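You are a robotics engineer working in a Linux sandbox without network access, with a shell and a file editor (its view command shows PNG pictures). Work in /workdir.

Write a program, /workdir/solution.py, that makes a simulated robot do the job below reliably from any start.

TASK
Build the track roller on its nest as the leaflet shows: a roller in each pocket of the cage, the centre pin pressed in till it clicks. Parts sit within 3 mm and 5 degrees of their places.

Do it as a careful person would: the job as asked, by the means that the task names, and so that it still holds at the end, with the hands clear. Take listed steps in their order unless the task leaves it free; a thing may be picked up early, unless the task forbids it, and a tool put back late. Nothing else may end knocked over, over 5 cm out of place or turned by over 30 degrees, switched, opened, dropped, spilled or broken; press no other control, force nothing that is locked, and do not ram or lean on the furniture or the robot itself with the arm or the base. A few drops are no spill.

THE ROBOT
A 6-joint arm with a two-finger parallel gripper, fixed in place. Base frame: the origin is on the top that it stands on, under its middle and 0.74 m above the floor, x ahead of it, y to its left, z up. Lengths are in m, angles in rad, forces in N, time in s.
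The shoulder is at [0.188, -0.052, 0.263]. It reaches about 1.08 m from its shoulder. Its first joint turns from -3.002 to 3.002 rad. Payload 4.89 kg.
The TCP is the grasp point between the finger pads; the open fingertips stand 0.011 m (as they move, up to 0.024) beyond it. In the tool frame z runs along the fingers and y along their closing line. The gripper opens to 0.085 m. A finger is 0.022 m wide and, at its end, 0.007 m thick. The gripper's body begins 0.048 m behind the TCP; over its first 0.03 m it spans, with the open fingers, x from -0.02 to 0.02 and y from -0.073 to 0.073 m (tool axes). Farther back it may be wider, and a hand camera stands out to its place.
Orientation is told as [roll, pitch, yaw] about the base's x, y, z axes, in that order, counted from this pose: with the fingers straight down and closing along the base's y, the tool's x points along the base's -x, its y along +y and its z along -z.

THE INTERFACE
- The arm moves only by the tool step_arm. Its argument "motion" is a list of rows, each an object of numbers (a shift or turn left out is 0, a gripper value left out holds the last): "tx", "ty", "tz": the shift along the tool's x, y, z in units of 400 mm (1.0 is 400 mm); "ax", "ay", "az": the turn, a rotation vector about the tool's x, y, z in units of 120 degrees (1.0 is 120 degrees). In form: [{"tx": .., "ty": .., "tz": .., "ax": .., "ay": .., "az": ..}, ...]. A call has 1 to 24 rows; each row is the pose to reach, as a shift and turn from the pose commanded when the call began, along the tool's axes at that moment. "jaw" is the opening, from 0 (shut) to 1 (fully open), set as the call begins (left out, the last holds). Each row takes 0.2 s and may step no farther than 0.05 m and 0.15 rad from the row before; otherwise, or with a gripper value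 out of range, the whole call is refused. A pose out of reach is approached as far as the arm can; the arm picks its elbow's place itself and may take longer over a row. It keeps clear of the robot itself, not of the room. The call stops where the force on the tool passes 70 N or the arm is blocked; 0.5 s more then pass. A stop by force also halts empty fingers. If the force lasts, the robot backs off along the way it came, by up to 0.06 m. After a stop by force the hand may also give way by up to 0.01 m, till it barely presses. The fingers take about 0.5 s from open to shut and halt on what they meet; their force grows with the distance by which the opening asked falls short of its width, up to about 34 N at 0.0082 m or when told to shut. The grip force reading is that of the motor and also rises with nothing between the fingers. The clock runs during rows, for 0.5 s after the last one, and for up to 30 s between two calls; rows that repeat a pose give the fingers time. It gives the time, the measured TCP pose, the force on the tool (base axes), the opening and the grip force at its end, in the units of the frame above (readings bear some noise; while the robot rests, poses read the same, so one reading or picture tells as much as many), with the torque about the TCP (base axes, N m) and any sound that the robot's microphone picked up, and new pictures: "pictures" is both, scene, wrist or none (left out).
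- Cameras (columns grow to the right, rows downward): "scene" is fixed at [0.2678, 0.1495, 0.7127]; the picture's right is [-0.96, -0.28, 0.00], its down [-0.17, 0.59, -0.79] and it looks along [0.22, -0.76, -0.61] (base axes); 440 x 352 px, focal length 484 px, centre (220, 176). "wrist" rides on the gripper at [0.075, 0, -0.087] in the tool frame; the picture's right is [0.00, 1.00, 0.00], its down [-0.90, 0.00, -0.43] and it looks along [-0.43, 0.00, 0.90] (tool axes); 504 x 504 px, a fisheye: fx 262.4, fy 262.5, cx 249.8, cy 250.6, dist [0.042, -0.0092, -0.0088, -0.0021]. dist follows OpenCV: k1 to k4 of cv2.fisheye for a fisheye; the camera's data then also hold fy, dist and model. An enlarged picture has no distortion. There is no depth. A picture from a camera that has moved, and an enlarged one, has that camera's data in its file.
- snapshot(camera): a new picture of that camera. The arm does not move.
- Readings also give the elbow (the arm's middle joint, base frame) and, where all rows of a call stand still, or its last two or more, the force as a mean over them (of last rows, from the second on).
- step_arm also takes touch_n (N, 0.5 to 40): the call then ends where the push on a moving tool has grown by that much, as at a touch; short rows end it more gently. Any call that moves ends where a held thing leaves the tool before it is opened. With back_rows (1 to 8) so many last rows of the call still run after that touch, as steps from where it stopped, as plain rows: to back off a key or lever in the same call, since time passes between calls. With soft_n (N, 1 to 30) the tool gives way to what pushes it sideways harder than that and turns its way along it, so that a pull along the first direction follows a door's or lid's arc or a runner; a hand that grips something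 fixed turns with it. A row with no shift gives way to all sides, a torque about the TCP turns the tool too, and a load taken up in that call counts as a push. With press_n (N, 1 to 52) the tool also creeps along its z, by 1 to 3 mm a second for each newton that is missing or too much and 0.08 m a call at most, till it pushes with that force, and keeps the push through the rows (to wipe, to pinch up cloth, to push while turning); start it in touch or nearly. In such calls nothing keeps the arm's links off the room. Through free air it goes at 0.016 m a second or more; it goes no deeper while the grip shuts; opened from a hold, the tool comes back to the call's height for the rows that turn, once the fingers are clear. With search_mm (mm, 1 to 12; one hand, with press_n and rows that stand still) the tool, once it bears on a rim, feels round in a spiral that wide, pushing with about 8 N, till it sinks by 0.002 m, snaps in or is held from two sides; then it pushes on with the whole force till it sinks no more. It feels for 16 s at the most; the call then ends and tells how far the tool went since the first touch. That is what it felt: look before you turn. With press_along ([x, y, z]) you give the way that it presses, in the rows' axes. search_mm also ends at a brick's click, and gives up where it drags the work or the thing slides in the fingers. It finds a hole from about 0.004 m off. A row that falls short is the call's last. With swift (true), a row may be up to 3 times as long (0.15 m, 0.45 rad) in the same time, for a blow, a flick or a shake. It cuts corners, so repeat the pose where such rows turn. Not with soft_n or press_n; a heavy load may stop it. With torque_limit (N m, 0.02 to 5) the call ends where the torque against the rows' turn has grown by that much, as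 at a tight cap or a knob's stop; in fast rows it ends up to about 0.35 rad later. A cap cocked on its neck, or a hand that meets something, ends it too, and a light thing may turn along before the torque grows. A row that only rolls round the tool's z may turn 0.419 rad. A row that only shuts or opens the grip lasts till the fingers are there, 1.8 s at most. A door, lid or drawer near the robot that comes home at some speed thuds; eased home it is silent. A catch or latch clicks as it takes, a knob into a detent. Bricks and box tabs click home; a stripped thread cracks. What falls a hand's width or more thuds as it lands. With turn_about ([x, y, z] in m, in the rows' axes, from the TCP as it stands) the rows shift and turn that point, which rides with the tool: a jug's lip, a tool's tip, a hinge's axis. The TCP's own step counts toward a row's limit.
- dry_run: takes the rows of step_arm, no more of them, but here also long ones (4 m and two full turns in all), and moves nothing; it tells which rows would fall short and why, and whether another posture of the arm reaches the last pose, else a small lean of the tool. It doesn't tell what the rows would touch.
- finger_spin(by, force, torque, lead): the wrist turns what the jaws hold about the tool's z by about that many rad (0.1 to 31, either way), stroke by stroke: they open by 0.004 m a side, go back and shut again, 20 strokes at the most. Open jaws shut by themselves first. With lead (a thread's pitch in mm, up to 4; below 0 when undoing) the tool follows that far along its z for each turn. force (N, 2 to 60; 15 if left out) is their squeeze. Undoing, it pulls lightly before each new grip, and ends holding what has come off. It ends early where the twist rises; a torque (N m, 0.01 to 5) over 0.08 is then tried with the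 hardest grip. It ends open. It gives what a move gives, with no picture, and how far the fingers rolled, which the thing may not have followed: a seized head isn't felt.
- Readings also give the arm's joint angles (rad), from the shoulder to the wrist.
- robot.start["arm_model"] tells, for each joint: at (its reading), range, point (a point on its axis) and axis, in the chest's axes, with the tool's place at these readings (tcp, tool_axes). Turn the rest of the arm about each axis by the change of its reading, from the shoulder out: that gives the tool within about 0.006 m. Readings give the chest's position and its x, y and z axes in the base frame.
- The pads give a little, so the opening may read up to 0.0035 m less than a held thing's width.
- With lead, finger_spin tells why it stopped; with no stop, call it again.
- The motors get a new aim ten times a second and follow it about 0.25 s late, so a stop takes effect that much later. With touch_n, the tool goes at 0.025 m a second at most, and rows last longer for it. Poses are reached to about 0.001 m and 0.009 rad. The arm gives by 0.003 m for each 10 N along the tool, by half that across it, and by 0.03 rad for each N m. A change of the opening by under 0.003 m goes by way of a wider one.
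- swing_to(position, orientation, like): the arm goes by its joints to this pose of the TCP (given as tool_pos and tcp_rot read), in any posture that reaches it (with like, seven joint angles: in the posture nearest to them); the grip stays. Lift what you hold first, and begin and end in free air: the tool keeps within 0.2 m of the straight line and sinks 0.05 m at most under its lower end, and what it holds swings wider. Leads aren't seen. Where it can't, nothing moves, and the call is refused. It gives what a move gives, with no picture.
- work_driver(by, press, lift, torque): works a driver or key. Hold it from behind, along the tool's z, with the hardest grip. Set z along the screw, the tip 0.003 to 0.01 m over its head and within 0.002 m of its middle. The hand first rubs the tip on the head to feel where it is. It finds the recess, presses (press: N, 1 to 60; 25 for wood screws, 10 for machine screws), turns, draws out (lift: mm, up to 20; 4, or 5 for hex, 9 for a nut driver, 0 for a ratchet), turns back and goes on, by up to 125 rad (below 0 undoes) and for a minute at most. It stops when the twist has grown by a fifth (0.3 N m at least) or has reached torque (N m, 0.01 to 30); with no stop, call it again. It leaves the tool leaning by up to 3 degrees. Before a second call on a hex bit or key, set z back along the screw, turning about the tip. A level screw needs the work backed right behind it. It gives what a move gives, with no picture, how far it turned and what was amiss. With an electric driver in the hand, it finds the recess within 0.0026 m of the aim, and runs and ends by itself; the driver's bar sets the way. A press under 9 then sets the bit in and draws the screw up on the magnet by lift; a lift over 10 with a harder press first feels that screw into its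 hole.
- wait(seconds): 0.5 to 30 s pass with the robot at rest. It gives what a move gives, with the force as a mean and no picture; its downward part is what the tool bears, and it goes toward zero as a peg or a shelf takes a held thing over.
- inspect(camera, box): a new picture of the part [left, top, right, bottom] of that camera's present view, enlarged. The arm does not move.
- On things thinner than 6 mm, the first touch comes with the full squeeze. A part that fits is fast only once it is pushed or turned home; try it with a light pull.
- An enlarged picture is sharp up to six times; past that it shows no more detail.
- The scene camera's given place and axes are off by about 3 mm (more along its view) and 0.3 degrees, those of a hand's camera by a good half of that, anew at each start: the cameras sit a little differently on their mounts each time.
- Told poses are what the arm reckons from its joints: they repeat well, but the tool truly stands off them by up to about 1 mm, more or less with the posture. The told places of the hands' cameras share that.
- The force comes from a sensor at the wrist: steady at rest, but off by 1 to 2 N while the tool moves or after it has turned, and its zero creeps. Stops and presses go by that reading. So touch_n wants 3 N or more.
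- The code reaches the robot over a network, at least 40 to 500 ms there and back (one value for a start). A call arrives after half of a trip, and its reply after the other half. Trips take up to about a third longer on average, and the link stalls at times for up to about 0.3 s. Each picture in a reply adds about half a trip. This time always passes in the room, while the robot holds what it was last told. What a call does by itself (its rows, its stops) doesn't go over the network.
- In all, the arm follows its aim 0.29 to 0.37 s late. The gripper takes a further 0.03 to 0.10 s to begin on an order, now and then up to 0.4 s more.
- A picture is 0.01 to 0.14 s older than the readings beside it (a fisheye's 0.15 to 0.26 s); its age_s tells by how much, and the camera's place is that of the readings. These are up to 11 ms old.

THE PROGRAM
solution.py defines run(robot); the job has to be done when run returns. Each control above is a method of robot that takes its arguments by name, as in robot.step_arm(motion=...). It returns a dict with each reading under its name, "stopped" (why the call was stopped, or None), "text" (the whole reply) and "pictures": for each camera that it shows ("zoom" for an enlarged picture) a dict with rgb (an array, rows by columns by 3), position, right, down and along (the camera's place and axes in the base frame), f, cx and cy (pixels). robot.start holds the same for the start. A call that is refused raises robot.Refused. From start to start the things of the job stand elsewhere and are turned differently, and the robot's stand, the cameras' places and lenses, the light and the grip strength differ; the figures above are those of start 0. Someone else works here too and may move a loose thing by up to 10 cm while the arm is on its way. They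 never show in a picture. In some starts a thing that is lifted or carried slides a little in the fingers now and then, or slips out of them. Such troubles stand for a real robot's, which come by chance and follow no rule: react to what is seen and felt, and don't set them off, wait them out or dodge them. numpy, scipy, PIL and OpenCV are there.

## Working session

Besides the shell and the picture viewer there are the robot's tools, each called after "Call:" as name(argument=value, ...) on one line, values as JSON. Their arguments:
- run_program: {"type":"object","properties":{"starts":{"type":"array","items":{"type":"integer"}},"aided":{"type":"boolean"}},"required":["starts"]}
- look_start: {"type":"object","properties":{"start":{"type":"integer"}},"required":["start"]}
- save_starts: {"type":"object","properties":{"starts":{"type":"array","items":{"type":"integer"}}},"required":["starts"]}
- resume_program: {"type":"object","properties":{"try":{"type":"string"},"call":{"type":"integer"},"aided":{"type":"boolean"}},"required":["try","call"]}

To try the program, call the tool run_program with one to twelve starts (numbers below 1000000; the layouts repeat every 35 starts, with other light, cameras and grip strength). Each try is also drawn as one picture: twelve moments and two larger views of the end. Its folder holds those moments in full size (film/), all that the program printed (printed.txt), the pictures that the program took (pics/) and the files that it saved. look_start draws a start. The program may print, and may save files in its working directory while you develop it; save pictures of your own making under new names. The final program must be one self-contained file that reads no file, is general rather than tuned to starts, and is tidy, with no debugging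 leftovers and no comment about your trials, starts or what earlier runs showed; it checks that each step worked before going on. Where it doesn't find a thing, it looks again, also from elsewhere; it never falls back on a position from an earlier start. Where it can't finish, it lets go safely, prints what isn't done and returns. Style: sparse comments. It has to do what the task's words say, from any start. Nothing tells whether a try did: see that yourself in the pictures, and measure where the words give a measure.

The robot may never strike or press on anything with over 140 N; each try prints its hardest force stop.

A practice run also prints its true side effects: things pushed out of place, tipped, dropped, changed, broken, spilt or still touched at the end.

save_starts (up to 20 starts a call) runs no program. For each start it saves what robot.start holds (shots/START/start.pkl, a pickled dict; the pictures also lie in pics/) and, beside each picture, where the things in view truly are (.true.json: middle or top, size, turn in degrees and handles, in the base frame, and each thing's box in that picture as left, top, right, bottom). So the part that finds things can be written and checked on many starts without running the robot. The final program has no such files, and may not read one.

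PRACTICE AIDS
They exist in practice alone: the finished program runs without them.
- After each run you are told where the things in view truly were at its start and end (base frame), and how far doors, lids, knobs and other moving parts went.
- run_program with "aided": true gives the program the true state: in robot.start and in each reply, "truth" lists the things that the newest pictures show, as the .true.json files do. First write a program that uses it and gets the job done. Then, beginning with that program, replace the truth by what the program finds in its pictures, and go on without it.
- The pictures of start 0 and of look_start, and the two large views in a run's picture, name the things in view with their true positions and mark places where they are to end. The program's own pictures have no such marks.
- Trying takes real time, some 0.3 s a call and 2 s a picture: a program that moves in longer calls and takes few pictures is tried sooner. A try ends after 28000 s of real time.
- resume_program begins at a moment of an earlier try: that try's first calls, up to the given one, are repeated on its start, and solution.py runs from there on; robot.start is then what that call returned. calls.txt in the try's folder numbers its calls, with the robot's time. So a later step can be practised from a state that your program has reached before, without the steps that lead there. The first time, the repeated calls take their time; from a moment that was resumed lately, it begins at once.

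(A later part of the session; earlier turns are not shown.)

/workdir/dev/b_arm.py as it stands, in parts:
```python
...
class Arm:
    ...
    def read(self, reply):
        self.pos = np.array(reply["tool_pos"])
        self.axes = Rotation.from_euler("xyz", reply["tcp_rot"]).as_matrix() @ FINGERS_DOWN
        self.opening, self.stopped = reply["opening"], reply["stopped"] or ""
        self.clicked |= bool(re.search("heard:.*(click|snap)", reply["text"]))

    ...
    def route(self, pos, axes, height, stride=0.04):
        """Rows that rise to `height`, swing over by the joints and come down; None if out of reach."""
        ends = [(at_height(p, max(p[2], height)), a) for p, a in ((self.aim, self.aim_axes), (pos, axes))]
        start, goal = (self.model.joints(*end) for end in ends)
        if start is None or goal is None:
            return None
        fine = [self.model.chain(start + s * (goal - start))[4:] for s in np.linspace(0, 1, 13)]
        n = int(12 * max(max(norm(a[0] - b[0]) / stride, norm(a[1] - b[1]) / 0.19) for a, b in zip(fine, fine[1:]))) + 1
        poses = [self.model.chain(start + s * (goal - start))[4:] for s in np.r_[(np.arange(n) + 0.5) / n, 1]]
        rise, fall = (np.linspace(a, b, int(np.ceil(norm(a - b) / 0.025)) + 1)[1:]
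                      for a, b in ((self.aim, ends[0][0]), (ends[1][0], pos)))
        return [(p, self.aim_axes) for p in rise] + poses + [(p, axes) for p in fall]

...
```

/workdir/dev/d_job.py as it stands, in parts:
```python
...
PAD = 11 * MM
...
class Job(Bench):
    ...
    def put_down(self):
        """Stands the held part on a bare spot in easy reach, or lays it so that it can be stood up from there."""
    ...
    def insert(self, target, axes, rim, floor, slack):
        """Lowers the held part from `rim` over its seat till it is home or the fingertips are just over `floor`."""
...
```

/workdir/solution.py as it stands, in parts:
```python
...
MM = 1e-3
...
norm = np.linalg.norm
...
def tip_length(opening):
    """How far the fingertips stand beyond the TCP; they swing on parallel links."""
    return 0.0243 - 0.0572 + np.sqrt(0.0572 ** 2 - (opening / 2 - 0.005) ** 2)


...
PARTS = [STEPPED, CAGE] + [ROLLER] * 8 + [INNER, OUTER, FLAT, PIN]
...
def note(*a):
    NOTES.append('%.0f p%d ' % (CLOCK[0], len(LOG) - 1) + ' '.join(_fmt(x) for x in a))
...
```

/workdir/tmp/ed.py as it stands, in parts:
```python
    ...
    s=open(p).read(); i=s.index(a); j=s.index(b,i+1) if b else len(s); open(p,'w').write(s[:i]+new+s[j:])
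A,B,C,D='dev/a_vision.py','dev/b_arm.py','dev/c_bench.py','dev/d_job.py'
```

```bash
cd /workdir && cat dev/c_bench.py
```

```text
# ---------------------------------------------------------------- the bench

ASLANT = (0, 0.2, 0.4, 0.6)
RESTING_TILTS = {ROLLER: (0, 1.0, np.pi / 2), PIN: (0, 1.15, 1.43, 1.7, np.pi), INNER: (0, 0.35, 0.7, 1.1, np.pi / 2),
                 STEPPED: (*ASLANT, np.pi), CAGE: (*ASLANT, np.pi), OUTER: ASLANT, FLAT: ASLANT}
RED, DARKEST_TOP = (1, 0, 0), {ROLLER: -0.22, PIN: -0.6}


def lacking(things):
    """The kinds of part, in the leaflet's order, of which these things hold too few."""
    shapes = [thing.shape for thing in things]
    return [shape for shape in dict.fromkeys(PARTS) if shapes.count(shape) < PARTS.count(shape)]


def best_look(view, thing, others=()):
    """Fits a part; a lying roller mirrors the bench, so that only a bright band of it may show."""
    looks = [thing.shape] + GLEAMS * bool(thing.shape is ROLLER and thing.tilt > 1.3)
    fit = best_first(refine(view, Thing(look, thing.pos, thing.axes), 1.6 * MM, others=others) for look in looks)[0]
    fit.shape = thing.shape
    return fit


class Bench:
    """Knows where things stand and takes the hand between them."""

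    def __init__(self, robot):
        self.robot, self.arm = robot, Arm(robot)
        self.nest = self.leaflet = self.bench_tone = self.ground = None
        self.level, self.vain_searches = 0.0, 0
        self.loose, self.built, self.phantoms, self.checked, self.misses = [], [], [], [], []

    def things(self, but=None):
        return [t for t in [self.nest] + self.built + self.loose if t is not but]

    def certain(self, shape):
        """All things but such faint rollers as may be mere glints on a fallen part of this shape."""
        faint = [t for t in self.loose if t.shape is ROLLER and shape is not ROLLER and t.quality < 0.76]
        return [thing for thing in self.things() if thing not in faint]

    def admit(self, part):
        self.loose = [thing for thing in self.loose if not part.overlaps(thing, 3 * MM)] + [part]

    def missing(self):
        return lacking(self.things())

    def stack(self):
        return max(thing.top[2] for thing in [self.nest] + self.built)

    def headroom(self):
        """The height up to which a part may reach that is not where it is thought to be."""
        strays = self.missing() if self.ground and not self.arm.held else []
        return max([self.level + PIN.height] + [self.stack() + shape.height for shape in strays])

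    def surplus(self):
        """The least certain part of a kind of which there seem to be too many."""
        known = [thing.shape for thing in self.things()]
        extra = [t for t in self.loose if known.count(t.shape) > PARTS.count(t.shape) > 0
                 and all(apart(t.middle, place) > 3 * MM for place in self.checked)]
        return min(extra, key=lambda thing: thing.quality, default=None)

    def room(self, centres, radii, but=None):
        """The smallest gap between these balls and anything that stands on or behind the bench."""
        radii, wall = np.broadcast_to(radii, len(centres)), self.nest.local(self.leaflet.pos)[1] + 0.19
        gap = min(0.03, (self.leaflet.distance(centres) - radii).min() - 0.008,
                  (wall - self.nest.local(centres)[:, 1] - radii).min())
        for thing in self.things(but):
            near = norm(centres - thing.middle, axis=1) - radii < thing.shape.radius + thing.shape.height / 2 + gap
            if near.any():
                gap = min(gap, (thing.distance(centres[near]) - radii[near]).min())
        return gap

    def failures(self, pos, axes):
        """How often the hand has come to grief at about this pose."""
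        return sum(apart(pos, p) < 0.01 and norm(axes - a) < 0.3 for p, a in self.misses)

    def clearance(self, pos, axes, opening, but=None):
        """The room that the arm has at a pose. Its wrist keeps high by its own base and over other benches."""
        model = self.arm.model
        if not model.reaches(pos, axes) or self.failures(pos, axes) > 2:
            return -1.0
        centres, radii = model.spheres(pos, axes, opening)
        beside, by_base = abs(self.nest.local(centres)[:, 0]) > 0.36, apart(centres, model.shoulder) < 0.3
        over = centres[:, 2] - radii - self.level - (radii > 0.05) * np.maximum(0.03 * beside, 0.12 * by_base)
        return min(self.room(centres, radii, but), over[radii > 0].min() + 5 * MM) if over.min() > MM else -1.0

    def handy(self, point, margin):
        """Whether the fingers can come straight down anywhere within `margin` of a point."""
        out = unit(at_height(point - self.arm.model.shoulder, 0))
        return all(self.arm.model.reaches(point + shift * out + 0.025 * UP, attitude(bearing(-out)))
                   for shift in (margin, -margin))

    def effort(self, pos, axes):
        """How far the joints have to turn to reach a pose."""
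        model = self.arm.model
        return np.abs(model.joints(pos, axes) - model.joints(self.arm.aim, self.arm.aim_axes)).max()

    def plan(self, pos, axes, opening, stride=0.04):
        """Rows for the lowest clear route to a pose, or None."""
        arm, headroom, best = self.arm, self.headroom(), (MM, None)

        def gap(p, a):
            centres, radii = arm.model.spheres(p, a, opening)
            load = arm.load(p, a).surface[::4] if arm.held else [p + a[:, 2] * tip_length(0)]
            centres, radii = np.vstack([centres, load]), np.r_[radii, np.zeros(len(load))]
            return min(self.room(centres, radii), (centres[:, 2] - radii).min() - headroom)

        for height in min(pos[2], arm.aim[2]) + np.r_[np.arange(0, 0.12, 0.01), np.arange(0.12, 0.4, 0.04)]:
            poses = arm.route(pos, axes, height, stride)
            if poses is None:
                break
            worst = min(gap(p, a) for p, a in poses
                        if p[2] > height - 1e-4 or min(apart(p, pos), apart(p, arm.aim)) > 1e-4)
            if worst > best[0] + MM:
                best = worst, poses + [(pos, axes)]
            if worst > 0.0065:
                break
        return best[1]

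    def travel(self, pos, axes, stride=0.04, **options):
        """Goes to a pose, directly or else by way of the open air nearer to the arm's base."""
        arm, opening = self.arm, max(self.arm.opening, options.get("jaw", 0) * FULL_OPENING)
        for end in (arm.aim, pos, None):
            poses = self.plan(pos, axes, opening, stride)
            arrives = poses is not None
            if not arrives and end is not None:
                out = unit(at_height(end - arm.model.shoulder, 0))
                poses = self.plan(at_height(arm.model.shoulder + 0.45 * out, 0.3), attitude(bearing(-out)), opening)
            if poses is None:
                break
            if arm.follow(poses, **options):
                self.misses.append((pos, axes))
                arm.rise(0.02)
                raise Mishap("the arm was stopped on its way")
            if arrives:
                return
        raise Mishap("there is no clear way for the arm")

    def spots(self, spacing):
        """Places among the parts, where the bench is sure to be, and how far each is from the nearest thing."""
        line = np.arange(-0.45, 0.45, spacing)
        spots = self.nest.world(np.stack(np.meshgrid(line, line, [0.0]), -1).reshape(-1, 3))
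        spots = spots[self.ground.find_simplex(spots[:, :2]) >= 0]
        return spots, np.min([t.distance(spots + 5 * MM * UP) for t in self.things() + [self.leaflet]], 0)

    def carry(self, pos, axes):
        """Takes the held part slowly to a pose, over bare bench as far as one bend allows."""
        arm, margin = self.arm, self.arm.held.shape.radius + 0.008
        bends = np.vstack([(arm.aim + pos) / 2, self.spots(0.025)[0]])
        cost = np.r_[0, np.full(len(bends) - 1, 0.03)]
        for end in (arm.aim, pos):
            path = np.linspace(end, bends, 24)[1:].reshape(-1, 3) * [1, 1, 0] + (self.level + 5 * MM) * UP
            hazard = 1 + 4 * np.any([t.distance(path) < margin for t in self.things()], 0)
            hazard += 10 * (apart(path, self.nest.pos) < OUTER.radius + margin)
            cost += hazard.reshape(23, -1).mean(0) * apart(bends, end)
        bend = at_height(bends[cost.argmin()], pos[2])
        halfway = arm.model.chain((arm.model.joints(pos, axes) + arm.model.joints(arm.aim, arm.aim_axes)) / 2)[5]
        if cost.argmin() and self.clearance(bend, halfway, arm.opening) > 0.008:
            self.travel(bend, halfway, 0.02)
        self.travel(pos, axes, 0.02)

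    def vantage(self, point, distance, yaw, slant):
        """A clear pose from which the camera looks at a point, as nearly as it can `slant` off the plumb line."""
        arm, options = self.arm, []
        for lean, angle in sorted(product(np.arange(0, 0.9, 0.2), np.arange(-0.2, 0.7, 0.2)),
                                  key=lambda pair: abs(abs(pair[1] - pair[0]) - slant) + 0.7 * pair[0]):
            for turn in wrap(np.arange(24) * TURN / 24):
                axes = attitude(turn + (bearing(arm.aim_axes[:, 0]) if yaw is None else yaw), lean)
                pos = point - distance * axes @ [-np.sin(angle), 0, np.cos(angle)] - axes @ arm.camera
                pos[2] = max(pos[2], self.headroom() + 0.007 + tip_length(0))
                if arm.model.reaches(pos + 0.02 * UP, axes) and arm.model.reaches(pos, axes):
                    options.append((self.effort(pos, axes) if yaw is None else abs(turn), pos, axes))
            for _, pos, axes in sorted(options, key=lambda option: option[0]):
                if self.clearance(pos, axes, FULL_OPENING) > 0.008:
                    return pos, axes
            options.clear()
        raise Mishap("there is no place to look from")

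    def look_at(self, point, radius, yaw=None, slant=0.0):
        self.travel(*self.vantage(point, max(0.15, 1.85 * radius), yaw, slant), jaw=1.0)
        return self.arm.zoom(point, radius)

    def looks_right(self, view, thing):
        """Whether a thing is in view and on this bench, and no shadow, bore or piece of brass."""
        crown = at_height(thing.middle, thing.surface[:, 2].max())
        spot, rim = crown + circle(2.5 * MM), crown + circle(thing.shape.radius + 0.007)
        if view.tone(spot, RED) - view.tone(rim, RED) < DARKEST_TOP.get(thing.shape, -np.inf):
            return False
        if thing.shape is ROLLER and view.tone(spot) > 0.4:
            return False
        ground = np.vstack([thing.pos + circle(thing.shape.radius + gap) for gap in (0.01, 0.02, 0.03, 0.04)])
        return view.shows(thing) and view.tone(ground) < self.bench_tone + 0.5

    def rest(self, view, thing, supports=()):
        """Lets a thing sink along the line of sight till it lies on the bench or on one of the supports."""
        ray = (view.pos - thing.middle) / (view.pos - thing.middle)[2]
        thing = thing.moved((self.level - thing.surface[:, 2].min()) * ray)
        lift = max([t.surface[:, 2].max() - self.level for t in supports], default=0.0)
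        for step in (4 * MM, 0.7 * MM):
            while lift > 0 and not any(thing.moved((lift - step) * ray).overlaps(t, 0.4 * MM, True) for t in supports):
                lift -= step
        return thing.moved(max(lift, 0) * ray)

    def refit(self, view, guess):
        """Fits a thing that may lie aslant, or on something else."""
        shape = guess.shape
        near = [t for t in self.certain(shape) if apart(t.middle, guess.middle) < t.shape.radius + shape.size]
        fits = []
        for supports in ([], near) if near else ([],):
            thing = guess
            for span in (3 * MM, 1.5 * MM, MM):
                thing = refine(view, self.rest(view, thing, supports), span, turns=thing.axes.T[:2])
            fits.append(thing)
            if guess.tilt < 0.01:
                fits.append(refine(view, self.rest(view, guess, supports), 3 * MM))
        return max(fits, key=lambda fit: fit.quality + self.plausible(fit, 3 * MM))

    def stands(self, thing):
        return thing.tilt < 0.01 and thing.pos[2] < self.level + MM

    def observe(self, view, centre, span):
        """Brings the map of loose things up to date around a point."""
        found = []
        for thing in self.loose:
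            if apart(thing.middle, centre) < span and view.shows(thing):
                thing = refine(view, thing, 2 * MM)
            if thing.quality > 0.5 or thing.margin > 0 and not self.stands(thing):
                found.append(thing)
        for shape in [*dict.fromkeys(PARTS), RACK, BLOCK]:
            turns = np.arange(6) * shape.period / 6 if shape is CAGE else (0.0,)
            for guess in scan(view, Thing(shape, at_height(centre, self.level), self.nest.axes), span, turns):
                thing = refine(view, guess, 1.5 * MM)
                if thing.quality > max(0.53, shape.chance + 0.08) and self.looks_right(view, thing):
                    found.append(thing)
        self.loose = []
        for thing in sorted(found, key=lambda t: -t.evidence * (1 if self.stands(t) else 3)):
            if self.plausible(thing):
                self.loose.append(thing)

    def plausible(self, thing, depth=MM):
        """Whether there is room for a thing, and it has not been reached for in vain too often."""
        tries = [t for t in self.phantoms
                 if t.shape is thing.shape and norm(t.middle - thing.middle) < 5 * MM and abs(t.tilt - thing.tilt) < 0.3]
        if len(tries) > 4 or sum(t.margin < 0.12 for t in tries) > 1:
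            return False
        return not any(thing.overlaps(other, depth) for other in self.certain(thing.shape) + [self.leaflet])

    def spot_fallen(self, view, shape, centre, span, *seeds):
        """Fits, best first, of a part that lies on its side, aslant or on something else to unexplained edges."""
        view.ignore(self.certain(shape))
        view.blank(self.leaflet.surface)
        places = [(at_height(centre, self.level + 5 * MM), span)]
        if apart(centre, self.nest.pos) < span + 0.035:
            places += [(at_height(self.nest.pos, self.stack() - depth), 0.035) for depth in (0.0, 0.01)]
        guesses = []
        for (place, reach), tilt in product(places, RESTING_TILTS[shape]):
            for way in np.linspace(0, TURN, int(28 * np.sin(tilt)) + 1, endpoint=False):
                for spin in np.arange(4) * TURN / 32 if shape is CAGE else (0.0,):
                    guess = Thing(shape, place, rot(heading(way) * tilt) @ rot_z(spin))
                    guess = guess.moved(place - at_height(guess.middle, guess.surface[:, 2].min()))
                    guesses.append(search(view, guess, reach, MM + shape.size / 22))
        fits = [self.refit(view, guess) for guess in [*seeds, *best_first(guesses)[:24]]]
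        fits = [t for t in fits if t.quality > shape.chance and self.looks_right(view, t) and self.plausible(t, 3 * MM)]
        note("fallen", shape.name, span, *[x for t in sorted(fits, key=lambda t: -t.evidence)[:2] for x in (t.middle, t.tilt, t.quality)])
        return sorted(fits, key=lambda t: -t.evidence)

    def examine(self, guess):
        """Measures, from aside and from above, a part that does not simply stand on the bench."""
        side, top = (self.look_at(guess.middle, guess.shape.radius + 0.045, slant=slant) for slant in (0.6, 0.0))
        seeds = self.spot_fallen(top, guess.shape, guess.middle, 0.015, guess)[:3] + [guess]
        fits = []
        for thing in seeds + [seeds[0].upright()] * bool(seeds[0].tilt < 0.5):
            thing = refine(side, thing, 0.012, [unit(top.pos - thing.middle)])
            for span in (3 * MM, 1.5 * MM):
                thing = refine([side, top], thing, span, SPACE, thing.axes.T[:2])
            lying = 1.43 if thing.shape is PIN else np.pi / 2
            if thing.tilt < 1.2 * MM / thing.shape.radius:
                thing = thing.upright()
            elif abs(thing.tilt - lying) < 0.35 and self.room(thing.surface, 0) > 2 * MM:
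                thing = thing.moved(turn=rot(unit(np.cross(UP, thing.axes[:, 2])) * (lying - thing.tilt)))
                thing = self.rest(top, thing)
            if thing.surface[:, 2].min() < self.level + 3 * MM:
                thing = self.rest(top, thing)
            thing = best_look(top, thing)
            thing.quality = (thing.quality + best_look(side, thing, self.certain(thing.shape)).quality) / 2
            thing.quality *= self.looks_right(top, thing) and self.plausible(thing, 3 * MM)
            fits.append(thing)
        note("examine", guess.shape.name, *[x for t in fits for x in (t.middle, "%.2f %.2f" % (t.tilt, t.quality))])
        return max(fits, key=lambda fit: fit.quality)

    def look_around(self, point, radius, yaw=None):
        view = self.look_at(point, radius, yaw)
        self.observe(view, point, radius)
        return view

    def survey(self):
        for x, y in ((-0.24, -0.12), (0, -0.12), (0.26, -0.12), (0.26, 0.08), (0, 0.08), (-0.24, 0.08)):
            with suppress(Mishap):
                self.look_around(self.nest.world(np.array([x, y, 0])), 0.17)
        feet = self.leaflet.world(np.array([[-0.15, 0, 0], [0.15, 0, 0]]))
        self.ground = Delaunay(np.vstack([feet] + [thing.surface[::20] for thing in self.things()])[:, :2])
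        note(" ".join("%s %.2f" % (t.shape.name[:3], t.quality) for t in self.loose))

    def seek(self, hint):
        """Looks for what is missing, first near the hint and then ever farther from it."""
        grid = np.stack(np.meshgrid(np.arange(-0.31, 0.43, 0.14), np.arange(-0.2, 0.3, 0.14), [0.0]), -1)
        grid = self.nest.world(grid.reshape(-1, 3))
        hint, doubtful = at_height(hint, self.level), []
        for point, radius in [(hint, 0.13)] + [(p, 0.11) for p in grid[np.argsort(apart(grid, hint))]]:
            with suppress(Mishap):
                view = self.look_around(point, radius)
                for shape in self.missing():
                    for fit in map(self.examine, self.spot_fallen(view, shape, point, radius)[:1]):
                        if fit.margin > 0.1:
                            self.admit(fit)
                        elif fit.margin > 0 and apart(fit.middle, hint) < 0.13:
                            doubtful.append(fit)
            if not self.missing():
                return
        doubtful = [thing for thing in doubtful if thing.shape in self.missing()]
        self.vain_searches += 1
        self.phantoms.clear()
        if not doubtful and self.vain_searches > 1 or self.vain_searches > 3:
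            raise GiveUp("cannot find the " + " or the ".join(shape.name for shape in self.missing()))
        self.loose += sorted(doubtful, key=lambda thing: -thing.margin)[:1]

    def find_nest(self):
        arm = self.arm
        for attempt in range(3):
            scene = View(self.robot.snapshot(camera="scene")["pictures"]["scene"])
            for hint in nest_hints(scene if attempt != 1 else arm.look()):
                out = at_height(hint - arm.model.shoulder, 0)
                pos = at_height(arm.model.shoulder + unit(out) * np.clip(norm(out) - 0.05, 0.4, 0.7), 0.33)
                arm.follow(arm.route(pos, attitude(bearing(-out)), 0.36), jaw=1.0)
                arm.move(arm.aim)
                nest = locate(arm.zoom(hint, 0.11), Thing(NEST, at_height(hint, 0)), 0.035)
                if nest.quality > 0.45:
                    return nest
        raise GiveUp("the nest is not in sight")

    def find_leaflet(self):
        """Finds the leaflet behind either long side of the nest and turns the nest's y toward it."""
        views = [self.arm.look(), View(self.robot.snapshot(camera="scene")["pictures"]["scene"])]
        found = []
        for nest in (self.nest, self.nest.moved(turn=rot_z(np.pi))):
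            guess = Thing(LEAFLET, nest.world(np.array([0, 0.2, 0])), nest.axes)
            for view in views:
                leaflet = search(view, guess, 0.16, 0.008, np.arange(-0.44, 0.45, 0.04))
                leaflet = search(view, leaflet, 0.012, 0.003, np.arange(-0.03, 0.031, 0.01))
                found.append((sum(search(v, leaflet, 0.008, 0.004).quality for v in views), leaflet, nest))
        _, self.leaflet, self.nest = max(found, key=lambda f: f[0])

    def measure_nest(self):
        """Finds the nest's exact place and the hand camera's mount from views all round."""
        arm = self.arm
        for home in bearing(arm.model.shoulder - self.nest.pos) - np.array([0.2, 0.45, -0.05]):
            views, nests = [], []
            for turn, height in ((0, 0.17), (-2.2, 0.085), (-0.7, 0.085), (0.7, 0.085), (2.2, 0.085)):
                axes = attitude(home + turn)
                self.travel(self.nest.pos + height * UP - 0.01 * axes[:, 0], axes)
                views.append(arm.zoom(self.nest.middle, 0.065))
                nests.append(refine(views[-1], locate(views[-1], self.nest, 0.01, False), 3 * MM, SPACE))
            mount, nest, misfit = calibrate(views, nests)
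            note("calibration", mount[:3] * 1e3, nest.pos, misfit, [round(n.quality, 2) for n in nests])
            if misfit < 1.2:
                break
        else:
            raise GiveUp("the views of the nest do not agree")
        arm.camera, arm.camera_axes = arm.camera + arm.camera_axes @ mount[:3], arm.camera_axes @ rot(mount[3:])
        around = nest.pos + circle(0.06, 60)
        self.nest, self.bench_tone = nest, views[0].tone(around[~nest.hides(around, views[0].pos, 2 * MM)])

    def touch_nest(self):
        """Takes the heights from a touch on the nest's top."""
        arm, axes = self.arm, attitude(bearing(self.arm.model.shoulder - self.nest.pos) + 0.8)
        self.travel(self.nest.top + (tip_length(0) + 0.012) * UP, axes, jaw=0.0)
        if not arm.feel(arm.aim[2] - 0.022):
            arm.rise_clear()
            raise Mishap("the nest is not where it was seen")
        rise = arm.pos[2] - tip_length(0) - self.nest.top[2]
        note("rise", rise)
        self.nest = self.nest.moved(rise * UP)
        self.level = self.nest.pos[2]
        arm.camera[2] -= rise
        arm.move(arm.aim + 0.03 * UP)

    def explore(self):
        self.nest = self.find_nest()
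        self.find_leaflet()
        self.measure_nest()
        self.touch_nest()
        self.survey()
```

```bash
cd /workdir && cat dev/d_job.py dev/z_run.py dev/hook.py dev/x4.py
```

```text
# ---------------------------------------------------------------- the job

PAD = 11 * MM
TIP_GAP = 2 * MM
UPTURNED = 2.5
SPARE_OPENING = 8 * MM
LEAN_BACK, LEAN_OUT, LEAN_DRAG = -0.6, 0.96, 0.86
GRIP_DEPTH = {ROLLER: 9 * MM, INNER: 7 * MM, OUTER: 14 * MM, PIN: 8 * MM}


def standing_lean(axis):
    """The lean of the tool that stands a part up, given the part's axis in the tool frame."""
    return np.arctan2(axis[0], -axis[2])


def facing(part, axes):
    """A part whose ends are alike, with the end nearer to the hand as its top."""
    if part.shape in (ROLLER, INNER, OUTER, FLAT) and part.axes[:, 2] @ axes[:, 2] > 0:
        return part.moved(turn=rot(part.axes[:, 0] * np.pi))
    return part


def ring_grip(ring, axes):
    """Where the tool holds the outer ring with the very ends of its leaning fingers."""
    return ring.top - 7 * MM * UP - axes @ [6 * MM, 0, tip_length(2 * OUTER.radius)]


def pockets(cage):
    return cage.world(circle(PITCH * MM, 8) + CAGE_FLOOR * UP)


class Job(Bench):
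    """Handles the parts and builds them up on the nest."""

    def __init__(self, robot):
        super().__init__(robot)
        self.offered, self.hint, self.shaken = None, None, False

    def best_grasp(self, part, options):
        """The cheapest of these (cost, pos, axes) at which the hand has room."""
        model, best = self.arm.model, (np.inf, None)
        for cost, pos, axes in sorted(options, key=lambda option: option[0]):
            if cost < best[0] and model.reaches(pos, axes) and model.reaches(pos + 0.08 * UP, axes):
                gap = self.clearance(pos, axes, np.ptp(part.surface @ axes[:, 1]) + SPARE_OPENING, but=part)
                if gap > MM:
                    cost += 0.04 * self.effort(pos, axes) + 40 * max(0.012 - gap, 0)
                    cost += 2 * (not model.reaches(pos + 0.012 * unit(pos - model.shoulder), axes))
                    cost += self.failures(pos, axes)
                    best = min(best, (cost, (pos, axes)), key=lambda option: option[0])
        return best[1]

    def straight_grasp(self, part, depth=8 * MM, offset=0.0):
        """Fingers down on the top `depth` of a standing part, which is to sit `offset` off the pads' middle."""
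        if part.tilt > 0.01:
            return None
        tips = part.pos + max(part.shape.height - depth, TIP_GAP) * UP
        yaws = part.yaw + (np.arange(8) + 0.5) * TURN / 8 if part.shape is CAGE else np.arange(36) * TURN / 36
        point = np.array([offset, 0, tip_length(2 * part.shape.radius)])
        return self.best_grasp(part, [(0.0, tips - axes @ point, axes) for axes in map(attitude, yaws)])

    def leaning_grasp(self, part):
        """A grasp on a far, hemmed-in or fallen part from which it can be stood up elsewhere."""
        shape, options = part.shape, []
        across, depths = np.array([-8, -6, -3, 0, 3, 6, 8]) * MM, np.array([10, 13, 16] if shape is PIN else [10]) * MM
        if part.tilt > 0.01:
            yaws = bearing(part.axes[:, 2]) + np.array([0, np.pi])
        else:
            yaws = part.yaw + np.arange(0, TURN, TURN / 16 if shape is CAGE else TURN / 32)
        for yaw, lean in product(yaws, np.arange(-0.72, 1.15, 0.08)):
            axes = attitude(yaw, lean)
            end = facing(part, axes)
            final = standing_lean(end.axes[:, 2] @ axes)
            between_posts = shape is CAGE and abs(wrap(yaw - part.yaw, CAGE.period)) < 0.2
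            for x, depth in product(across, depths) if LEAN_BACK < final < LEAN_OUT else ():
                depth = min(depth, shape.height - TIP_GAP - PAD * abs(np.sin(final)) - x * np.sin(final))
                off_middle = abs(x + (depth - 4 * MM) * np.sin(final))
                cost = sum(abs(angle) + angle ** 2 for angle in (lean, final)) + 0.5 * between_posts
                cost += 10 * abs(x) - 100 * depth + 300 * max(off_middle - 6 * MM, 0)
                if depth > 4 * MM and (off_middle < 8 * MM or shape is not PIN):
                    point = end.top - depth * end.axes[:, 2]
                    options.append((cost, point - axes @ [x, 0, tip_length(2 * shape.radius)], axes))
        return self.best_grasp(part, options)

    def shifting_grasp(self, part):
        """Any grasp on a lying or upturned part, to lay it where there is room to stand it up."""
        options, surface = [], part.surface
        leans = np.arange(0.96, 0.4, -0.12) if part.tilt > UPTURNED else np.arange(0, 1.1, 0.12)
        for turn, lean in product(np.arange(32) * TURN / 32, leans) if part.tilt > 0.6 else ():
            axes = attitude(bearing(part.axes[:, 2]) + turn, lean)
            reach = tip_length(min(np.ptp(surface @ axes[:, 1]), 2 * part.shape.radius))
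            for x in np.arange(-10, 11, 2.5) * MM:
                z = max(surface[:, 2].min() + TIP_GAP + (PAD + x) * np.sin(lean), part.middle[2] - 4 * MM)
                cost = abs(lean - leans[0]) + 2 * np.sin(2 * turn) ** 2 + 0.3 * abs(np.sin(turn))
                cost += 20 * abs(x) + 300 * z
                if z < part.middle[2]:
                    options.append((cost, at_height(part.middle, z) - axes @ [x, 0, reach], axes))
        return self.best_grasp(part, options)

    def easily_raised(self, part):
        """Whether a lying part can be stood up with room to spare, even if it turns a little."""
        grasps = (self.leaning_grasp(part.moved(turn=rot_z(angle))) for angle in (-0.15, 0.15))
        return all(grasp and self.clearance(*grasp, 2 * part.shape.radius + SPARE_OPENING) > 0.009 for grasp in grasps)

    def any_grasp(self, part):
        return self.leaning_grasp(part) or self.shifting_grasp(part)

    def find(self, part):
        """Looks closely at a part just before it is taken; it may have been moved or knocked over."""
        shape, self.hint, guesses = part.shape, part.middle, [part]
        self.checked.append(part.middle)

        def matches():
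            return [t for t in self.loose if t.shape is shape and apart(t.middle, part.middle) < 0.01]

        if self.stands(part):
            grasp = self.straight_grasp(part)
            view = self.look_around(part.middle, shape.radius + 0.045, grasp and bearing(grasp[1][:, 0]))
            self.loose = [thing for thing in self.loose if thing is not part]
            guesses = [] if matches() else self.spot_fallen(view, shape, part.middle, 0.02)[:1]
        else:
            self.loose.remove(part)
        for fit in map(self.examine, guesses):
            if fit.margin > 0.1 * self.stands(part):
                self.admit(fit)
        if not matches():
            self.phantoms.append(part)
            raise Mishap(f"the {shape.name} is not where it was")
        return matches()[0]

    def close_up(self, part):
        return self.arm.zoom(part.middle, 1.2 * part.shape.size)

    def take(self, part, pos, axes):
        arm, width = self.arm, np.ptp(part.surface @ axes[:, 1])
        hover = np.ptp(part.surface[:, 2]) + 0.02
        self.travel(pos + hover * UP, axes, jaw=float((width + SPARE_OPENING) / FULL_OPENING))
        touched = arm.feel(pos[2], 5 * MM)
        note("touch", part.shape.name, (arm.pos - pos) * 1e3, LAST[:2], arm.stopped) if touched else None
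        if arm.pos[2] < pos[2] + 2 * MM or not touched:
            if touched:
                arm.rise(2 * MM)
            self.loose.remove(part)
            if arm.shut_on(width) and arm.opening > 1.1 * part.shape.radius:
                return arm.hold(facing(part, axes).moved(axes[:, 1] * ((arm.pos - part.middle) @ axes[:, 1])))
            arm.jaw(width + SPARE_OPENING)
        arm.rise_clear()
        self.phantoms.append(part)
        self.misses.append((pos, axes))
        raise Mishap(f"the fingers missed the {part.shape.name}")

    def put_down(self):
        """Stands the held part on a bare spot in easy reach, or lays it so that it can be stood up from there."""
        arm, shape = self.arm, self.arm.held.shape
        lean = standing_lean(arm.held.axes[:, 2])
        stands = LEAN_BACK - 0.05 < lean < LEAN_OUT + 0.05 and abs(arm.held.axes[1, 2]) < 0.1
        if not stands:
            lean = standing_lean(arm.aim_axes[2])
            if arm.load(arm.aim, arm.aim_axes).tilt > UPTURNED:
                lean = max(lean - np.pi / 2, LEAN_BACK - 0.1)
        spots, gaps = self.spots(0.015)
        order = np.argsort(apart(spots, arm.pos) - 5 * np.minimum(gaps - shape.radius, 0.05))
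        spots = [spot for spot in spots[order][gaps[order] > shape.radius + 0.01] if self.handy(spot, 0.04)]
        turns = sorted(wrap(np.arange(24) * TURN / 24), key=abs)
        wishes = [] if stands else [self.easily_raised, self.leaning_grasp]
        for wish, spot, turn in [*product(wishes, spots[:60:3], turns), *product([None], spots, turns)]:
            axes = attitude(bearing(arm.aim_axes[:, 0]) + turn, lean)
            part = arm.load(np.zeros(3), axes)
            pos = spot - at_height(part.middle, part.surface[:, 2].min())
            part = Thing(shape, spot, rot_z(part.yaw)) if stands else part.moved(pos)
            pos[2] = max(pos[2], self.level + 1.2 * MM + tip_length(arm.opening) * np.cos(lean) + PAD * abs(np.sin(lean)))
            if self.clearance(pos, axes, arm.opening + 0.012) > 0.006 and (wish is None or wish(part)):
                self.carry(pos + SAFE_HEIGHT * UP, axes)
                if not arm.feel(pos[2] + 3 * MM, 5 * MM):
                    arm.feel(pos[2] - 5 * MM, 0.6 * MM, 4)
                note("put down", stands, lean, bool(arm.stopped), (arm.pos - pos) * 1e3)
                part.quality = 1.0
                self.loose.append(part)
                return arm.release()
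        raise GiveUp(f"there is no room to put down the {shape.name}")

    def drag_line(self, part):
        """Tool poses between which the outer ring can draw in a small part that is beyond the fingers' reach."""
        out = bearing(part.middle - self.arm.model.shoulder)
        axes, play = attitude(out + 0.17, LEAN_DRAG), BORE - apart(part.surface, part.middle).max() - 3 * MM
        if play < 0 or self.handy(part.pos, 0) or not any(t.shape is OUTER and self.stands(t) for t in self.loose):
            return None
        ring = Thing(OUTER, at_height(part.middle - play * heading(out), self.level + MM))
        start = ring_grip(ring, axes)
        for length, turn in product((0.06, 0.045, 0.03), (0, 0.4, -0.4, 0.8, -0.8)):
            shifts = np.linspace(0, -length * heading(out + turn), 7)
            if all(self.clearance(start + shift, axes, 2 * OUTER.radius, but=part) > MM
                   and self.room(ring.surface + shift, 0, but=part) > 2 * MM for shift in shifts):
                return start, start + shifts[-1], axes
        return None

    def draw_in(self, part, start, end, axes):
        arm, ring = self.arm, self.find(next(t for t in self.loose if t.shape is OUTER))
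        attitudes = [attitude(yaw, LEAN_DRAG) for yaw in np.arange(36) * TURN / 36]
        grasp = self.best_grasp(ring, [(0.0, ring_grip(ring, a), a) for a in attitudes])
        if grasp is None:
            raise Mishap(f"there is nothing to draw the {part.shape.name} in with")
        self.take(ring, *grasp)
        self.carry(start + SAFE_HEIGHT * UP, axes)
        self.loose, self.hint = [t for t in self.loose if apart(t.middle, part.middle) > 5 * MM], part.middle
        if not arm.feel(start[2], 3 * MM) or arm.pos[2] < start[2] + 6 * MM:
            arm.move(at_height(end, arm.aim[2]), stride=2 * MM, rest=3, touch_n=8)
        note("dragged", arm.pos - end, arm.stopped)
        arm.rise_clear()

    def rearrange(self, part):
        part = self.find(part)
        if grasp := self.any_grasp(part):
            note("rearrange", part.shape.name, part.middle, part.tilt, part.quality, standing_lean(grasp[1][2]))
            self.take(part, *grasp)
        elif line := self.drag_line(part):
            self.draw_in(part, *line)
        else:
            raise Mishap(f"there is no way to take the {part.shape.name}")
        self.put_down()

    def fetch(self, target, depth, offset):
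        """Takes a part for this target and measures it in the fingers; False if one first had to be moved."""
        arm, side = self.arm, target.pos + 4 * (target.pos - self.nest.pos)
        parts = sorted((t for t in self.loose if t.shape is target.shape), key=lambda t: apart(t.pos, side))
        part = next((t for t in parts if self.straight_grasp(t, depth, offset)), None)
        if part is None:
            crowd = [t for t in self.loose if t.shape in PARTS and t.distance(parts[0].surface).min() < 0.04]
            part = next((t for t in sorted(crowd, key=lambda t: apart(t.pos, parts[0].pos)) if self.any_grasp(t)), None)
            if part is None:
                raise GiveUp(f"the {target.shape.name} cannot be reached")
            self.rearrange(part)
            return False
        part = self.find(part)
        grasp = self.straight_grasp(part, depth, offset)
        if grasp is None:
            return False
        self.take(part, *grasp)
        part = arm.load(arm.pos, arm.axes)
        view, y = self.close_up(part), arm.axes[:, 1]
        seen = refine(view, part, 2 * MM, [y, unit(np.cross(y, part.middle - view.pos))])
        note("took", part.shape.name, arm.opening, (seen.pos - part.pos) @ arm.axes * 1e3, seen.quality)
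        if seen.quality < 0.42:
            arm.release()
            raise Mishap(f"the {part.shape.name} sits badly in the fingers")
        arm.hold(seen)
        return True

    def check_grip(self):
        """Measures the held part anew if it has slid; one that slid far has to be taken afresh."""
        arm, part = self.arm, self.arm.load(self.arm.pos, self.arm.axes)
        view = self.close_up(part)
        x, y, ray = arm.axes[:, 0], arm.axes[:, 1], unit(part.middle - view.pos)
        seen = refine(view, part, MM, turns=[y])
        note("grip", (seen.middle - part.middle) @ arm.axes * 1e3, (seen.axes[:, 2] - part.axes[:, 2]) @ x, seen.quality)
        if seen.quality > 0.8 * part.quality and norm(seen.pos - part.pos) < 0.4 * MM:
            return
        guesses = [search(view, part.moved(x * shift * MM + ray * depth * MM, rot(y * pitch)), MM, MM)
                   for shift, depth, pitch in product(range(-12, 13, 2), range(-3, 10, 3), np.arange(-0.45, 0.5, 0.15))]
        fits = [refine(view, t, 2 * MM, [x, y, ray], [y]) for t in [part] + best_first(guesses)[:20]]
        seen = max([seen] + fits, key=lambda fit: fit.quality - 10 * norm(fit.pos - part.pos))
        note("SLID", (seen.middle - part.middle) @ arm.axes * 1e3, (seen.axes[:, 2] - part.axes[:, 2]) @ x, seen.quality, seen.middle)
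        if seen.quality > 0.42:
            arm.hold(seen)
        if seen.quality < 0.8 * part.quality or seen.tilt > 0.03 or norm(seen.pos - part.pos) > MM:
            raise Mishap(f"the {part.shape.name} slid in the fingers")

    def best_attitude(self, point, yaws):
        poses = [(point + 0.06 * UP, attitude(yaw)) for yaw in yaws]
        poses = [pose for pose in poses if self.clearance(*pose, 0.07) > 0.005]
        if not poses:
            raise GiveUp("there is no room for the hand over the nest")
        return min(poses, key=lambda pose: abs(self.arm.model.joints(*pose)[5]))[1]

    def radial_attitude(self, roller):
        return self.best_attitude(roller.pos, bearing(roller.pos - self.built[1].pos) + np.array([1, -1]) * np.pi / 2)

    def insert(self, target, axes, rim, floor, slack):
        """Lowers the held part from `rim` over its seat till it is home or the fingertips are just over `floor`."""
        arm = self.arm
        self.offered, self.hint = target, None
        self.carry(target.pos - axes @ arm.held.pos + (rim + 0.008) * UP, axes)
        for nudge in (0, 0.6 * MM, -0.6 * MM):
            self.check_grip()
            pos = target.pos - axes @ arm.held.pos + nudge * axes[:, 0]
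            stop = floor + MM + tip_length(arm.opening)
            arm.settle(pos + (rim + 2 * MM) * UP, axes, arm.held.pos)
            arm.feel(stop if stop > pos[2] + MM else pos[2] - 2 * MM, force=8)
            note("insert", bool(arm.stopped), (arm.load(arm.pos, arm.axes).pos - target.pos) @ axes * 1e3)
            if arm.pos[2] < max(stop, pos[2]) + slack:
                return arm.release()
            arm.rise(pos[2] + rim + 0.008 - arm.aim[2])
        self.shaken = True
        raise Mishap(f"the {target.shape.name} does not go in")

    def next_target(self):
        """The next part of the leaflet, in its place."""
        shape = lacking(self.built)[0]
        if shape is STEPPED:
            return Thing(shape, self.nest.pos + BOSS_HEIGHT * UP)
        plate = self.built[0]
        if shape is CAGE:
            return Thing(shape, plate.pos + FLAT.height * UP, self.nest.axes)
        cage = self.built[1]
        if shape is ROLLER:
            return Thing(shape, next(p for p in pockets(cage) if all(apart(p, t.pos) > 5 * MM for t in self.built)))
        if shape is INNER:
            return Thing(shape, at_height((cage.pos + plate.pos) / 2, plate.pos[2] + STEPPED.height))
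        if shape is OUTER:
            return Thing(shape, at_height(cage.pos, cage.pos[2]))
        inner = self.built[PARTS.index(INNER)]
        if shape is FLAT:
            return Thing(shape, inner.pos + INNER.height * UP)
        flat = self.built[-1]
        return Thing(shape, at_height((flat.pos + inner.pos) / 2, flat.pos[2] + FLAT.height - SHANK))

    def fit_next(self):
        target, arm = self.next_target(), self.arm
        shape, offset, axes = target.shape, 0.0, None
        depth = GRIP_DEPTH.get(shape, 9 * MM)
        rim = floor = self.stack()
        if shape is CAGE:
            floor = target.pos[2]
        elif shape in (STEPPED, OUTER):
            floor = self.level
        elif shape is ROLLER:
            # The pads are wider than the gap between two rollers: they pass one neighbour by
            # gripping off their middle, but have to stay above two.
            axes, posts = self.radial_attitude(target), self.built[1].top[2]
            beside = [t for t in self.built[2:] if apart(t.pos, target.pos) < 0.02]
            if self.built[-1].shape is INNER:
                depth = 4 * MM
            elif len(beside) == 2:
                depth, rim = 4.8 * MM, posts
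            else:
                floor = rim = posts
                offset = sum(4 * MM * np.sign((t.pos - target.pos) @ axes[:, 0]) for t in beside)
        if not self.fetch(target, depth, offset):
            return
        if axes is None:
            yaw = target.yaw - bearing(attitude(0) @ arm.held.axes[:, 0])
            axes = self.best_attitude(at_height(target.pos, rim), yaw + np.arange(8) * TURN / 8)
        arm.clicked = False
        self.insert(target, axes, rim - target.pos[2], floor, SHANK / 2 if shape is PIN else 1.3 * MM)

    def push_home(self, target):
        """Presses on a part's top with the fingertips; tells how proud it still stands."""
        arm, shape = self.arm, target.shape
        opening = 2 * shape.radius - 0.01 if shape.radius > 0.02 else 0.0
        pos = target.pos + (shape.height + tip_length(opening)) * UP
        self.travel(pos + 0.025 * UP, arm.aim_axes, jaw=opening / FULL_OPENING)
        arm.feel(pos[2] - 2 * MM, 1.5 * MM, 6)
        for force in (22, 36, 52) if shape is PIN else (10,):
            arm.move(arm.aim, rest=9, press_n=force)
            arm.aim = at_height(arm.aim, arm.pos[2])
            note("press", force, arm.pos[2] - pos[2], arm.clicked)
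            if arm.clicked and arm.pos[2] < pos[2] + 1.5 * MM:
                break
        proud = arm.pos[2] - pos[2]
        arm.rise_clear()
        return proud

    def seated_rollers(self, view):
        """The cage as it sits now and the rollers in its pockets: steel tops, where an empty pocket shows brass."""
        cage = refine(view, self.built[1], 2 * MM, others=self.built[2:])
        cage = cage if cage.quality > 0.5 else self.built[1]
        rollers = [refine(view, Thing(ROLLER, pocket)) for pocket in pockets(cage)]
        face = circle(2.5 * MM)
        note("rollers", np.array([t.quality - 0.25 * view.tone(t.top + face) for t in rollers]), cage.quality, (cage.pos - self.built[1].pos) * 1e3, wrap(cage.yaw - self.nest.yaw, CAGE.period))
        return [cage] + [t for t in rollers if t.quality - 0.25 * view.tone(t.top + face) > 0.57]

    def gather(self, roller):
        """Stands up a roller that leans out of its pocket, by closing on it and the one opposite."""
        arm, width = self.arm, 2 * (PITCH * MM + ROLLER.radius)
        pos = self.built[1].top + (tip_length(width) + 3 * MM) * UP
        self.travel(pos + 0.025 * UP, self.radial_attitude(roller), jaw=1.0)
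        if not arm.feel(pos[2], 3 * MM):
            for opening in width + np.array([16, 12, 8, 4, 0]) * MM:
                arm.jaw(opening)
        arm.release()

    def count_rollers(self, view):
        """Brings the cage and its rollers up to date, after standing up those that have tipped."""
        seated = self.seated_rollers(view)
        tipped = [t for t in self.built[2:-1] if all(apart(t.pos, other.pos) > 3 * MM for other in seated)]
        for roller in tipped:
            self.gather(roller)
        if tipped:
            seated = self.seated_rollers(self.look_at(at_height(self.nest.pos, self.stack()), 0.04))
        self.built[1:] = seated + [t for t in self.built if t.shape is INNER]

    def confirm(self, target, axes):
        """Looks from aside and from above whether the offered part is in its place."""
        arm, shape, below = self.arm, target.shape, [self.nest] + self.built
        centre = at_height(self.nest.pos, target.top[2])
        self.travel(target.top + 0.06 * UP, axes)
        side = arm.zoom(centre, 0.04)
        top = self.look_at(centre, 0.04)
        fits = [triangulate([side, top], target.moved(proud * MM * UP), 2 * MM, below) for proud in (0, 4, 8, 12)]
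        part = max(fits, key=lambda fit: fit.quality - 3 * abs(fit.pos[2] - target.pos[2]))
        note("confirm", shape.name, (part.pos - target.pos) * 1e3, part.quality, wrap(part.yaw - target.yaw))
        if part.quality < 0.5 or apart(part.pos, target.pos) > 2.5 * MM or part.pos[2] < target.pos[2] - 3 * MM:
            return False
        if part.pos[2] > target.pos[2] + 1.5 * MM or shape is PIN and not arm.clicked:
            if self.push_home(target) > 1.5 * MM:
                if shape is PIN:
                    raise Mishap("the centre pin does not go home")
                return False
        self.built.append(Thing(shape, at_height(part.pos, target.pos[2]), part.axes))
        if shape in (ROLLER, INNER):
            self.count_rollers(top)
        return any(t.shape is shape and apart(t.pos, target.pos) < 5 * MM for t in self.built)

    def awkward(self):
        """A part that has fallen or is out of reach for a straight grasp, and can be moved."""
        parts = [t for t in self.loose if t.shape in PARTS and not (self.stands(t) and self.handy(t.pos, 0.015))]
        return next((part for way in (self.any_grasp, self.drag_line) for part in parts if way(part)), None)

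    def advance(self):
        if self.ground is None:
            self.explore()
        elif self.arm.held:
            self.put_down()
        elif self.offered:
            near = apart(self.arm.aim, self.nest.pos) < 0.03
            if not (near and self.confirm(self.offered, self.arm.aim_axes)):
                self.confirm(self.offered, self.best_attitude(self.offered.top, np.arange(7) * TURN / 7))
            self.offered = None
        elif self.missing():
            self.seek(self.nest.pos if self.hint is None else self.hint)
        elif part := self.surplus():
            self.find(part)
        elif part := self.awkward():
            self.rearrange(part)
        elif self.shaken:
            self.shaken, self.offered = False, self.built.pop() if self.built else None
        else:
            self.fit_next()

    def build(self):
        mishaps = []
        for _ in range(80):
            if len(self.built) == len(PARTS):
                return
            try:
                self.advance()
            except Mishap as mishap:
                note("MISHAP", mishap)
                mishaps.append((len(self.built), str(mishap)))
                if mishaps.count(mishaps[-1]) > 6:
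                    raise
                if isinstance(mishap, Slip):
                    self.hint = self.arm.pos
                    self.shaken |= apart(self.hint, self.nest.pos) < 0.04
                    self.arm.rise_clear()
        raise GiveUp("too many steps went wrong")

    def withdraw(self):
        """Lets go of whatever is held, on the bench, and lifts the hand clear."""
        arm = self.arm
        with suppress(Mishap, GiveUp):
            if arm.held:
                self.put_down()
        with suppress(Mishap):
            if arm.held:
                arm.feel(self.level, 3 * MM, 4)
                arm.release()
        arm.move(at_height(arm.aim, max(arm.aim[2], 0.22)))



def run(robot):
    job = Job(robot)
    try:
        job.build()
        print("The track roller is built and its centre pin is home.")
    except (GiveUp, Mishap, robot.Refused) as trouble:
        print(f"Stopped: {trouble}. Not fitted: {', '.join(shape.name for shape in lacking(job.built))}.")
    finally:
        job.withdraw()
import pickle, time, inspect, traceback
np.set_printoptions(precision=4, suppress=True, linewidth=200, legacy='1.25')
LOG, NOTES, CLOCK, LAST = [], [], [0], []
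_view, _read = Arm.view, Arm.read
def _logged_view(self, picture):
    v = _view(self, picture)
    p = dict(picture); p['rgb'] = cv2.imencode('.png', picture['rgb'])[1]
    LOG.append(dict(pic=p, pose=self.camera_pose(), pos=self.pos, axes=self.axes, opening=self.opening, map=[[(t.shape.name, t.pos, t.axes) for t in l] for l in (JOB[0].built, JOB[0].loose)] if JOB else None, tag='/'.join(f.function for f in inspect.stack(0)[2:5])))
    return v
def _logged_read(self, reply):
    _read(self, reply); CLOCK[0] = reply['clock']; LAST[:] = [reply['wrist_force'], reply['wrist_torque'], reply['text'][-200:]]
    if reply['stopped'] and 'as much as was asked' not in reply['stopped']: note('STOP', reply['stopped'], self.pos, self.opening)
    for l in reply['text'].splitlines():
        if 'sound' in l.lower() or 'heard' in l.lower(): note('SOUND', l)
Arm.view, Arm.read = _logged_view, _logged_read
def _fmt(a):
    if isinstance(a, np.ndarray): return '[' + ' '.join('%.3g' % x if abs(x) < 1 and abs(a).max() < 1.1 and 0 else '%.3f' % x for x in a.ravel()) + ']'
    return '%.4f' % a if isinstance(a, float) else str(a)
def note(*a):
    NOTES.append('%.0f p%d ' % (CLOCK[0], len(LOG) - 1) + ' '.join(_fmt(x) for x in a))
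def save_log(**extra):
    pickle.dump((LOG, extra), open('log.pkl', 'wb')); open('notes.txt', 'w').write('\n'.join(NOTES) + '\n')
ROBOT, JOB = [], []
_init = Job.__init__
def _logged_init(self, robot):
    _init(self, robot); JOB.append(self)
Job.__init__ = _logged_init
def tell(name):
    r = ROBOT[0].snapshot(camera='wrist')
    T = r.get('truth') or []
    T = T.get('things', T) if isinstance(T, dict) else T
    c = np.array(r['pictures']['wrist']['position'])
    T = sorted((t for t in T if t['name'].endswith(name)), key=lambda t: norm(c - t['centre']))
    note('TRUTH', [{k: v for k, v in t.items() if k not in ('box', 'name')} for t in T[:2]])
def run(robot):
    b = Job(robot); t0 = time.time(); ROBOT.append(robot)
    try:
        b.build(); print('done', b.arm.clicked)
    except Exception as e:
        note(traceback.format_exc()); print('FAIL', repr(e))
    try: b.withdraw(); b.arm.look()
    except Exception as e: print(repr(e))
    print(round(time.time() - t0), round(time.process_time()), [n.split(' ', 3)[0] + ' ' + n.split(' ', 3)[3] for n in NOTES if 'MISHAP' in n][:8])
    save_log(nest=(b.nest.pos, b.nest.axes), leaflet=(b.leaflet.pos, b.leaflet.axes))
```

```bash
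cd /workdir && cp -r dev tmp/dev_v6 && python3 - <<'EOF'
import re
def sub(path, old, new):
    s = open(path).read(); assert s.count(old) == 1, (path, old, s.count(old)); open(path, 'w').write(s.replace(old, new))
D='dev/d_job.py'; B='dev/b_arm.py'
sub(D, '''                note("MISHAP", mishap)
''', '''                note("MISHAP", mishap)
                print(f"With {len(self.built)} of {len(PARTS)} parts fitted, {mishap}.")
''')
sub(D, '''            pos[2] = max(pos[2], self.level + 1.2 * MM + tip_length(arm.opening) * np.cos(lean) + PAD * abs(np.sin(lean)))
''', '''            pos[2] = max(pos[2], lowest)
''')
sub(D, '''        spots, gaps = self.spots(0.015)
''', '''        lowest = self.level + 1.2 * MM + tip_length(arm.opening) * np.cos(lean) + PAD * abs(np.sin(lean))
        spots, gaps = self.spots(0.015)
''')
sub(B, '''        n = int(12 * max(max(norm(a[0] - b[0]) / stride, norm(a[1] - b[1]) / 0.19) for a, b in zip(fine, fine[1:]))) + 1
''', '''        pace = max(max(norm(a[0] - b[0]) / stride, norm(a[1] - b[1]) / 0.19) for a, b in zip(fine, fine[1:]))
        n = int(12 * pace) + 1
''')
sub(D, '''        with suppress(Mishap, GiveUp):
            if arm.held:
                self.put_down()
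''', '''        with suppress(Mishap, GiveUp, self.robot.Refused):
            if arm.held:
                self.put_down()
''')
EOF
cat > final.sh <<'EOF'
#!/bin/bash
cd /workdir
python3 - <<'PY'
import glob, re
parts = [open(f).read() for f in sorted(glob.glob('dev/[a-d]_*.py')) + ['dev/z_run.py']]
text = '\n\n\n'.join(p.strip('\n') for p in parts) + '\n'
text = ''.join(l for l in text.splitlines(True) if not l.lstrip().startswith('note('))
open('solution.py', 'w').write(text)
PY
python3 -c "import solution"
EOF
chmod +x final.sh && ./final.sh && wc solution.py && awk 'length>120{print FILENAME": "FNR": "length}' solution.py; grep -n "note\|truth\|open(\|pickle" solution.py
python3 - <<'EOF'
import ast, re, builtins, collections
src=open('/workdir/solution.py').read(); tree=ast.parse(src)
words=collections.Counter(re.findall(r'[A-Za-z_]\w*', src))
for n in ast.walk(tree):
    if isinstance(n,(ast.FunctionDef,ast.ClassDef)) and words[n.name]<2 and not n.name.startswith('__'): print('unused def', n.name)
for n in tree.body:
    if isinstance(n,ast.Assign):
        for t in ast.walk(n):
            if isinstance(t,ast.Name) and isinstance(t.ctx,ast.Store) and words[t.id]<2: print('unused const',t.id)
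    if isinstance(n,(ast.Import,ast.ImportFrom)):
        for a in n.names:
            if words[a.asname or a.name]<2: print('unused import',a.name)
import sys; sys.path.insert(0,'/workdir'); import solution
G=set(dir(solution))|set(dir(builtins))
def check(f, outer):
    st={t.id for t in ast.walk(f) if isinstance(t,ast.Name) and isinstance(t.ctx,ast.Store)}|{a.arg for a in ast.walk(f) if isinstance(a,ast.arg)}|{g.name for g in ast.walk(f) if isinstance(g,ast.FunctionDef) and g is not f}|{h.name for h in ast.walk(f) if isinstance(h,ast.ExceptHandler) and h.name}
    ld={t.id for t in ast.walk(f) if isinstance(t,ast.Name) and isinstance(t.ctx,ast.Load)}
    if st-ld-{'_','self'}: print(f.name,'unused',st-ld-{'_','self'})
    if ld-st-G: print(f.name,'undefined',ld-st-G)
for n in tree.body:
    for f in ([n] if isinstance(n,ast.FunctionDef) else n.body if isinstance(n,ast.ClassDef) else []):
        if isinstance(f,ast.FunctionDef): check(f,None)
stores={n.attr for n in ast.walk(tree) if isinstance(n,ast.Attribute) and isinstance(n.ctx,ast.Store)}
loads={n.attr for n in ast.walk(tree) if isinstance(n,ast.Attribute) and isinstance(n.ctx,ast.Load)}
print('attrs never read', stores-loads)
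print('4+ newlines', len(re.findall(r'\n{4,}',src)), 'trailing ws', len(re.findall(r' +\n',src)))
EOF
```

```text
 1630 10314 83898 solution.py
solution.py: 1016: 121
unused def run
attrs never read set()
4+ newlines 0 trailing ws 0
```

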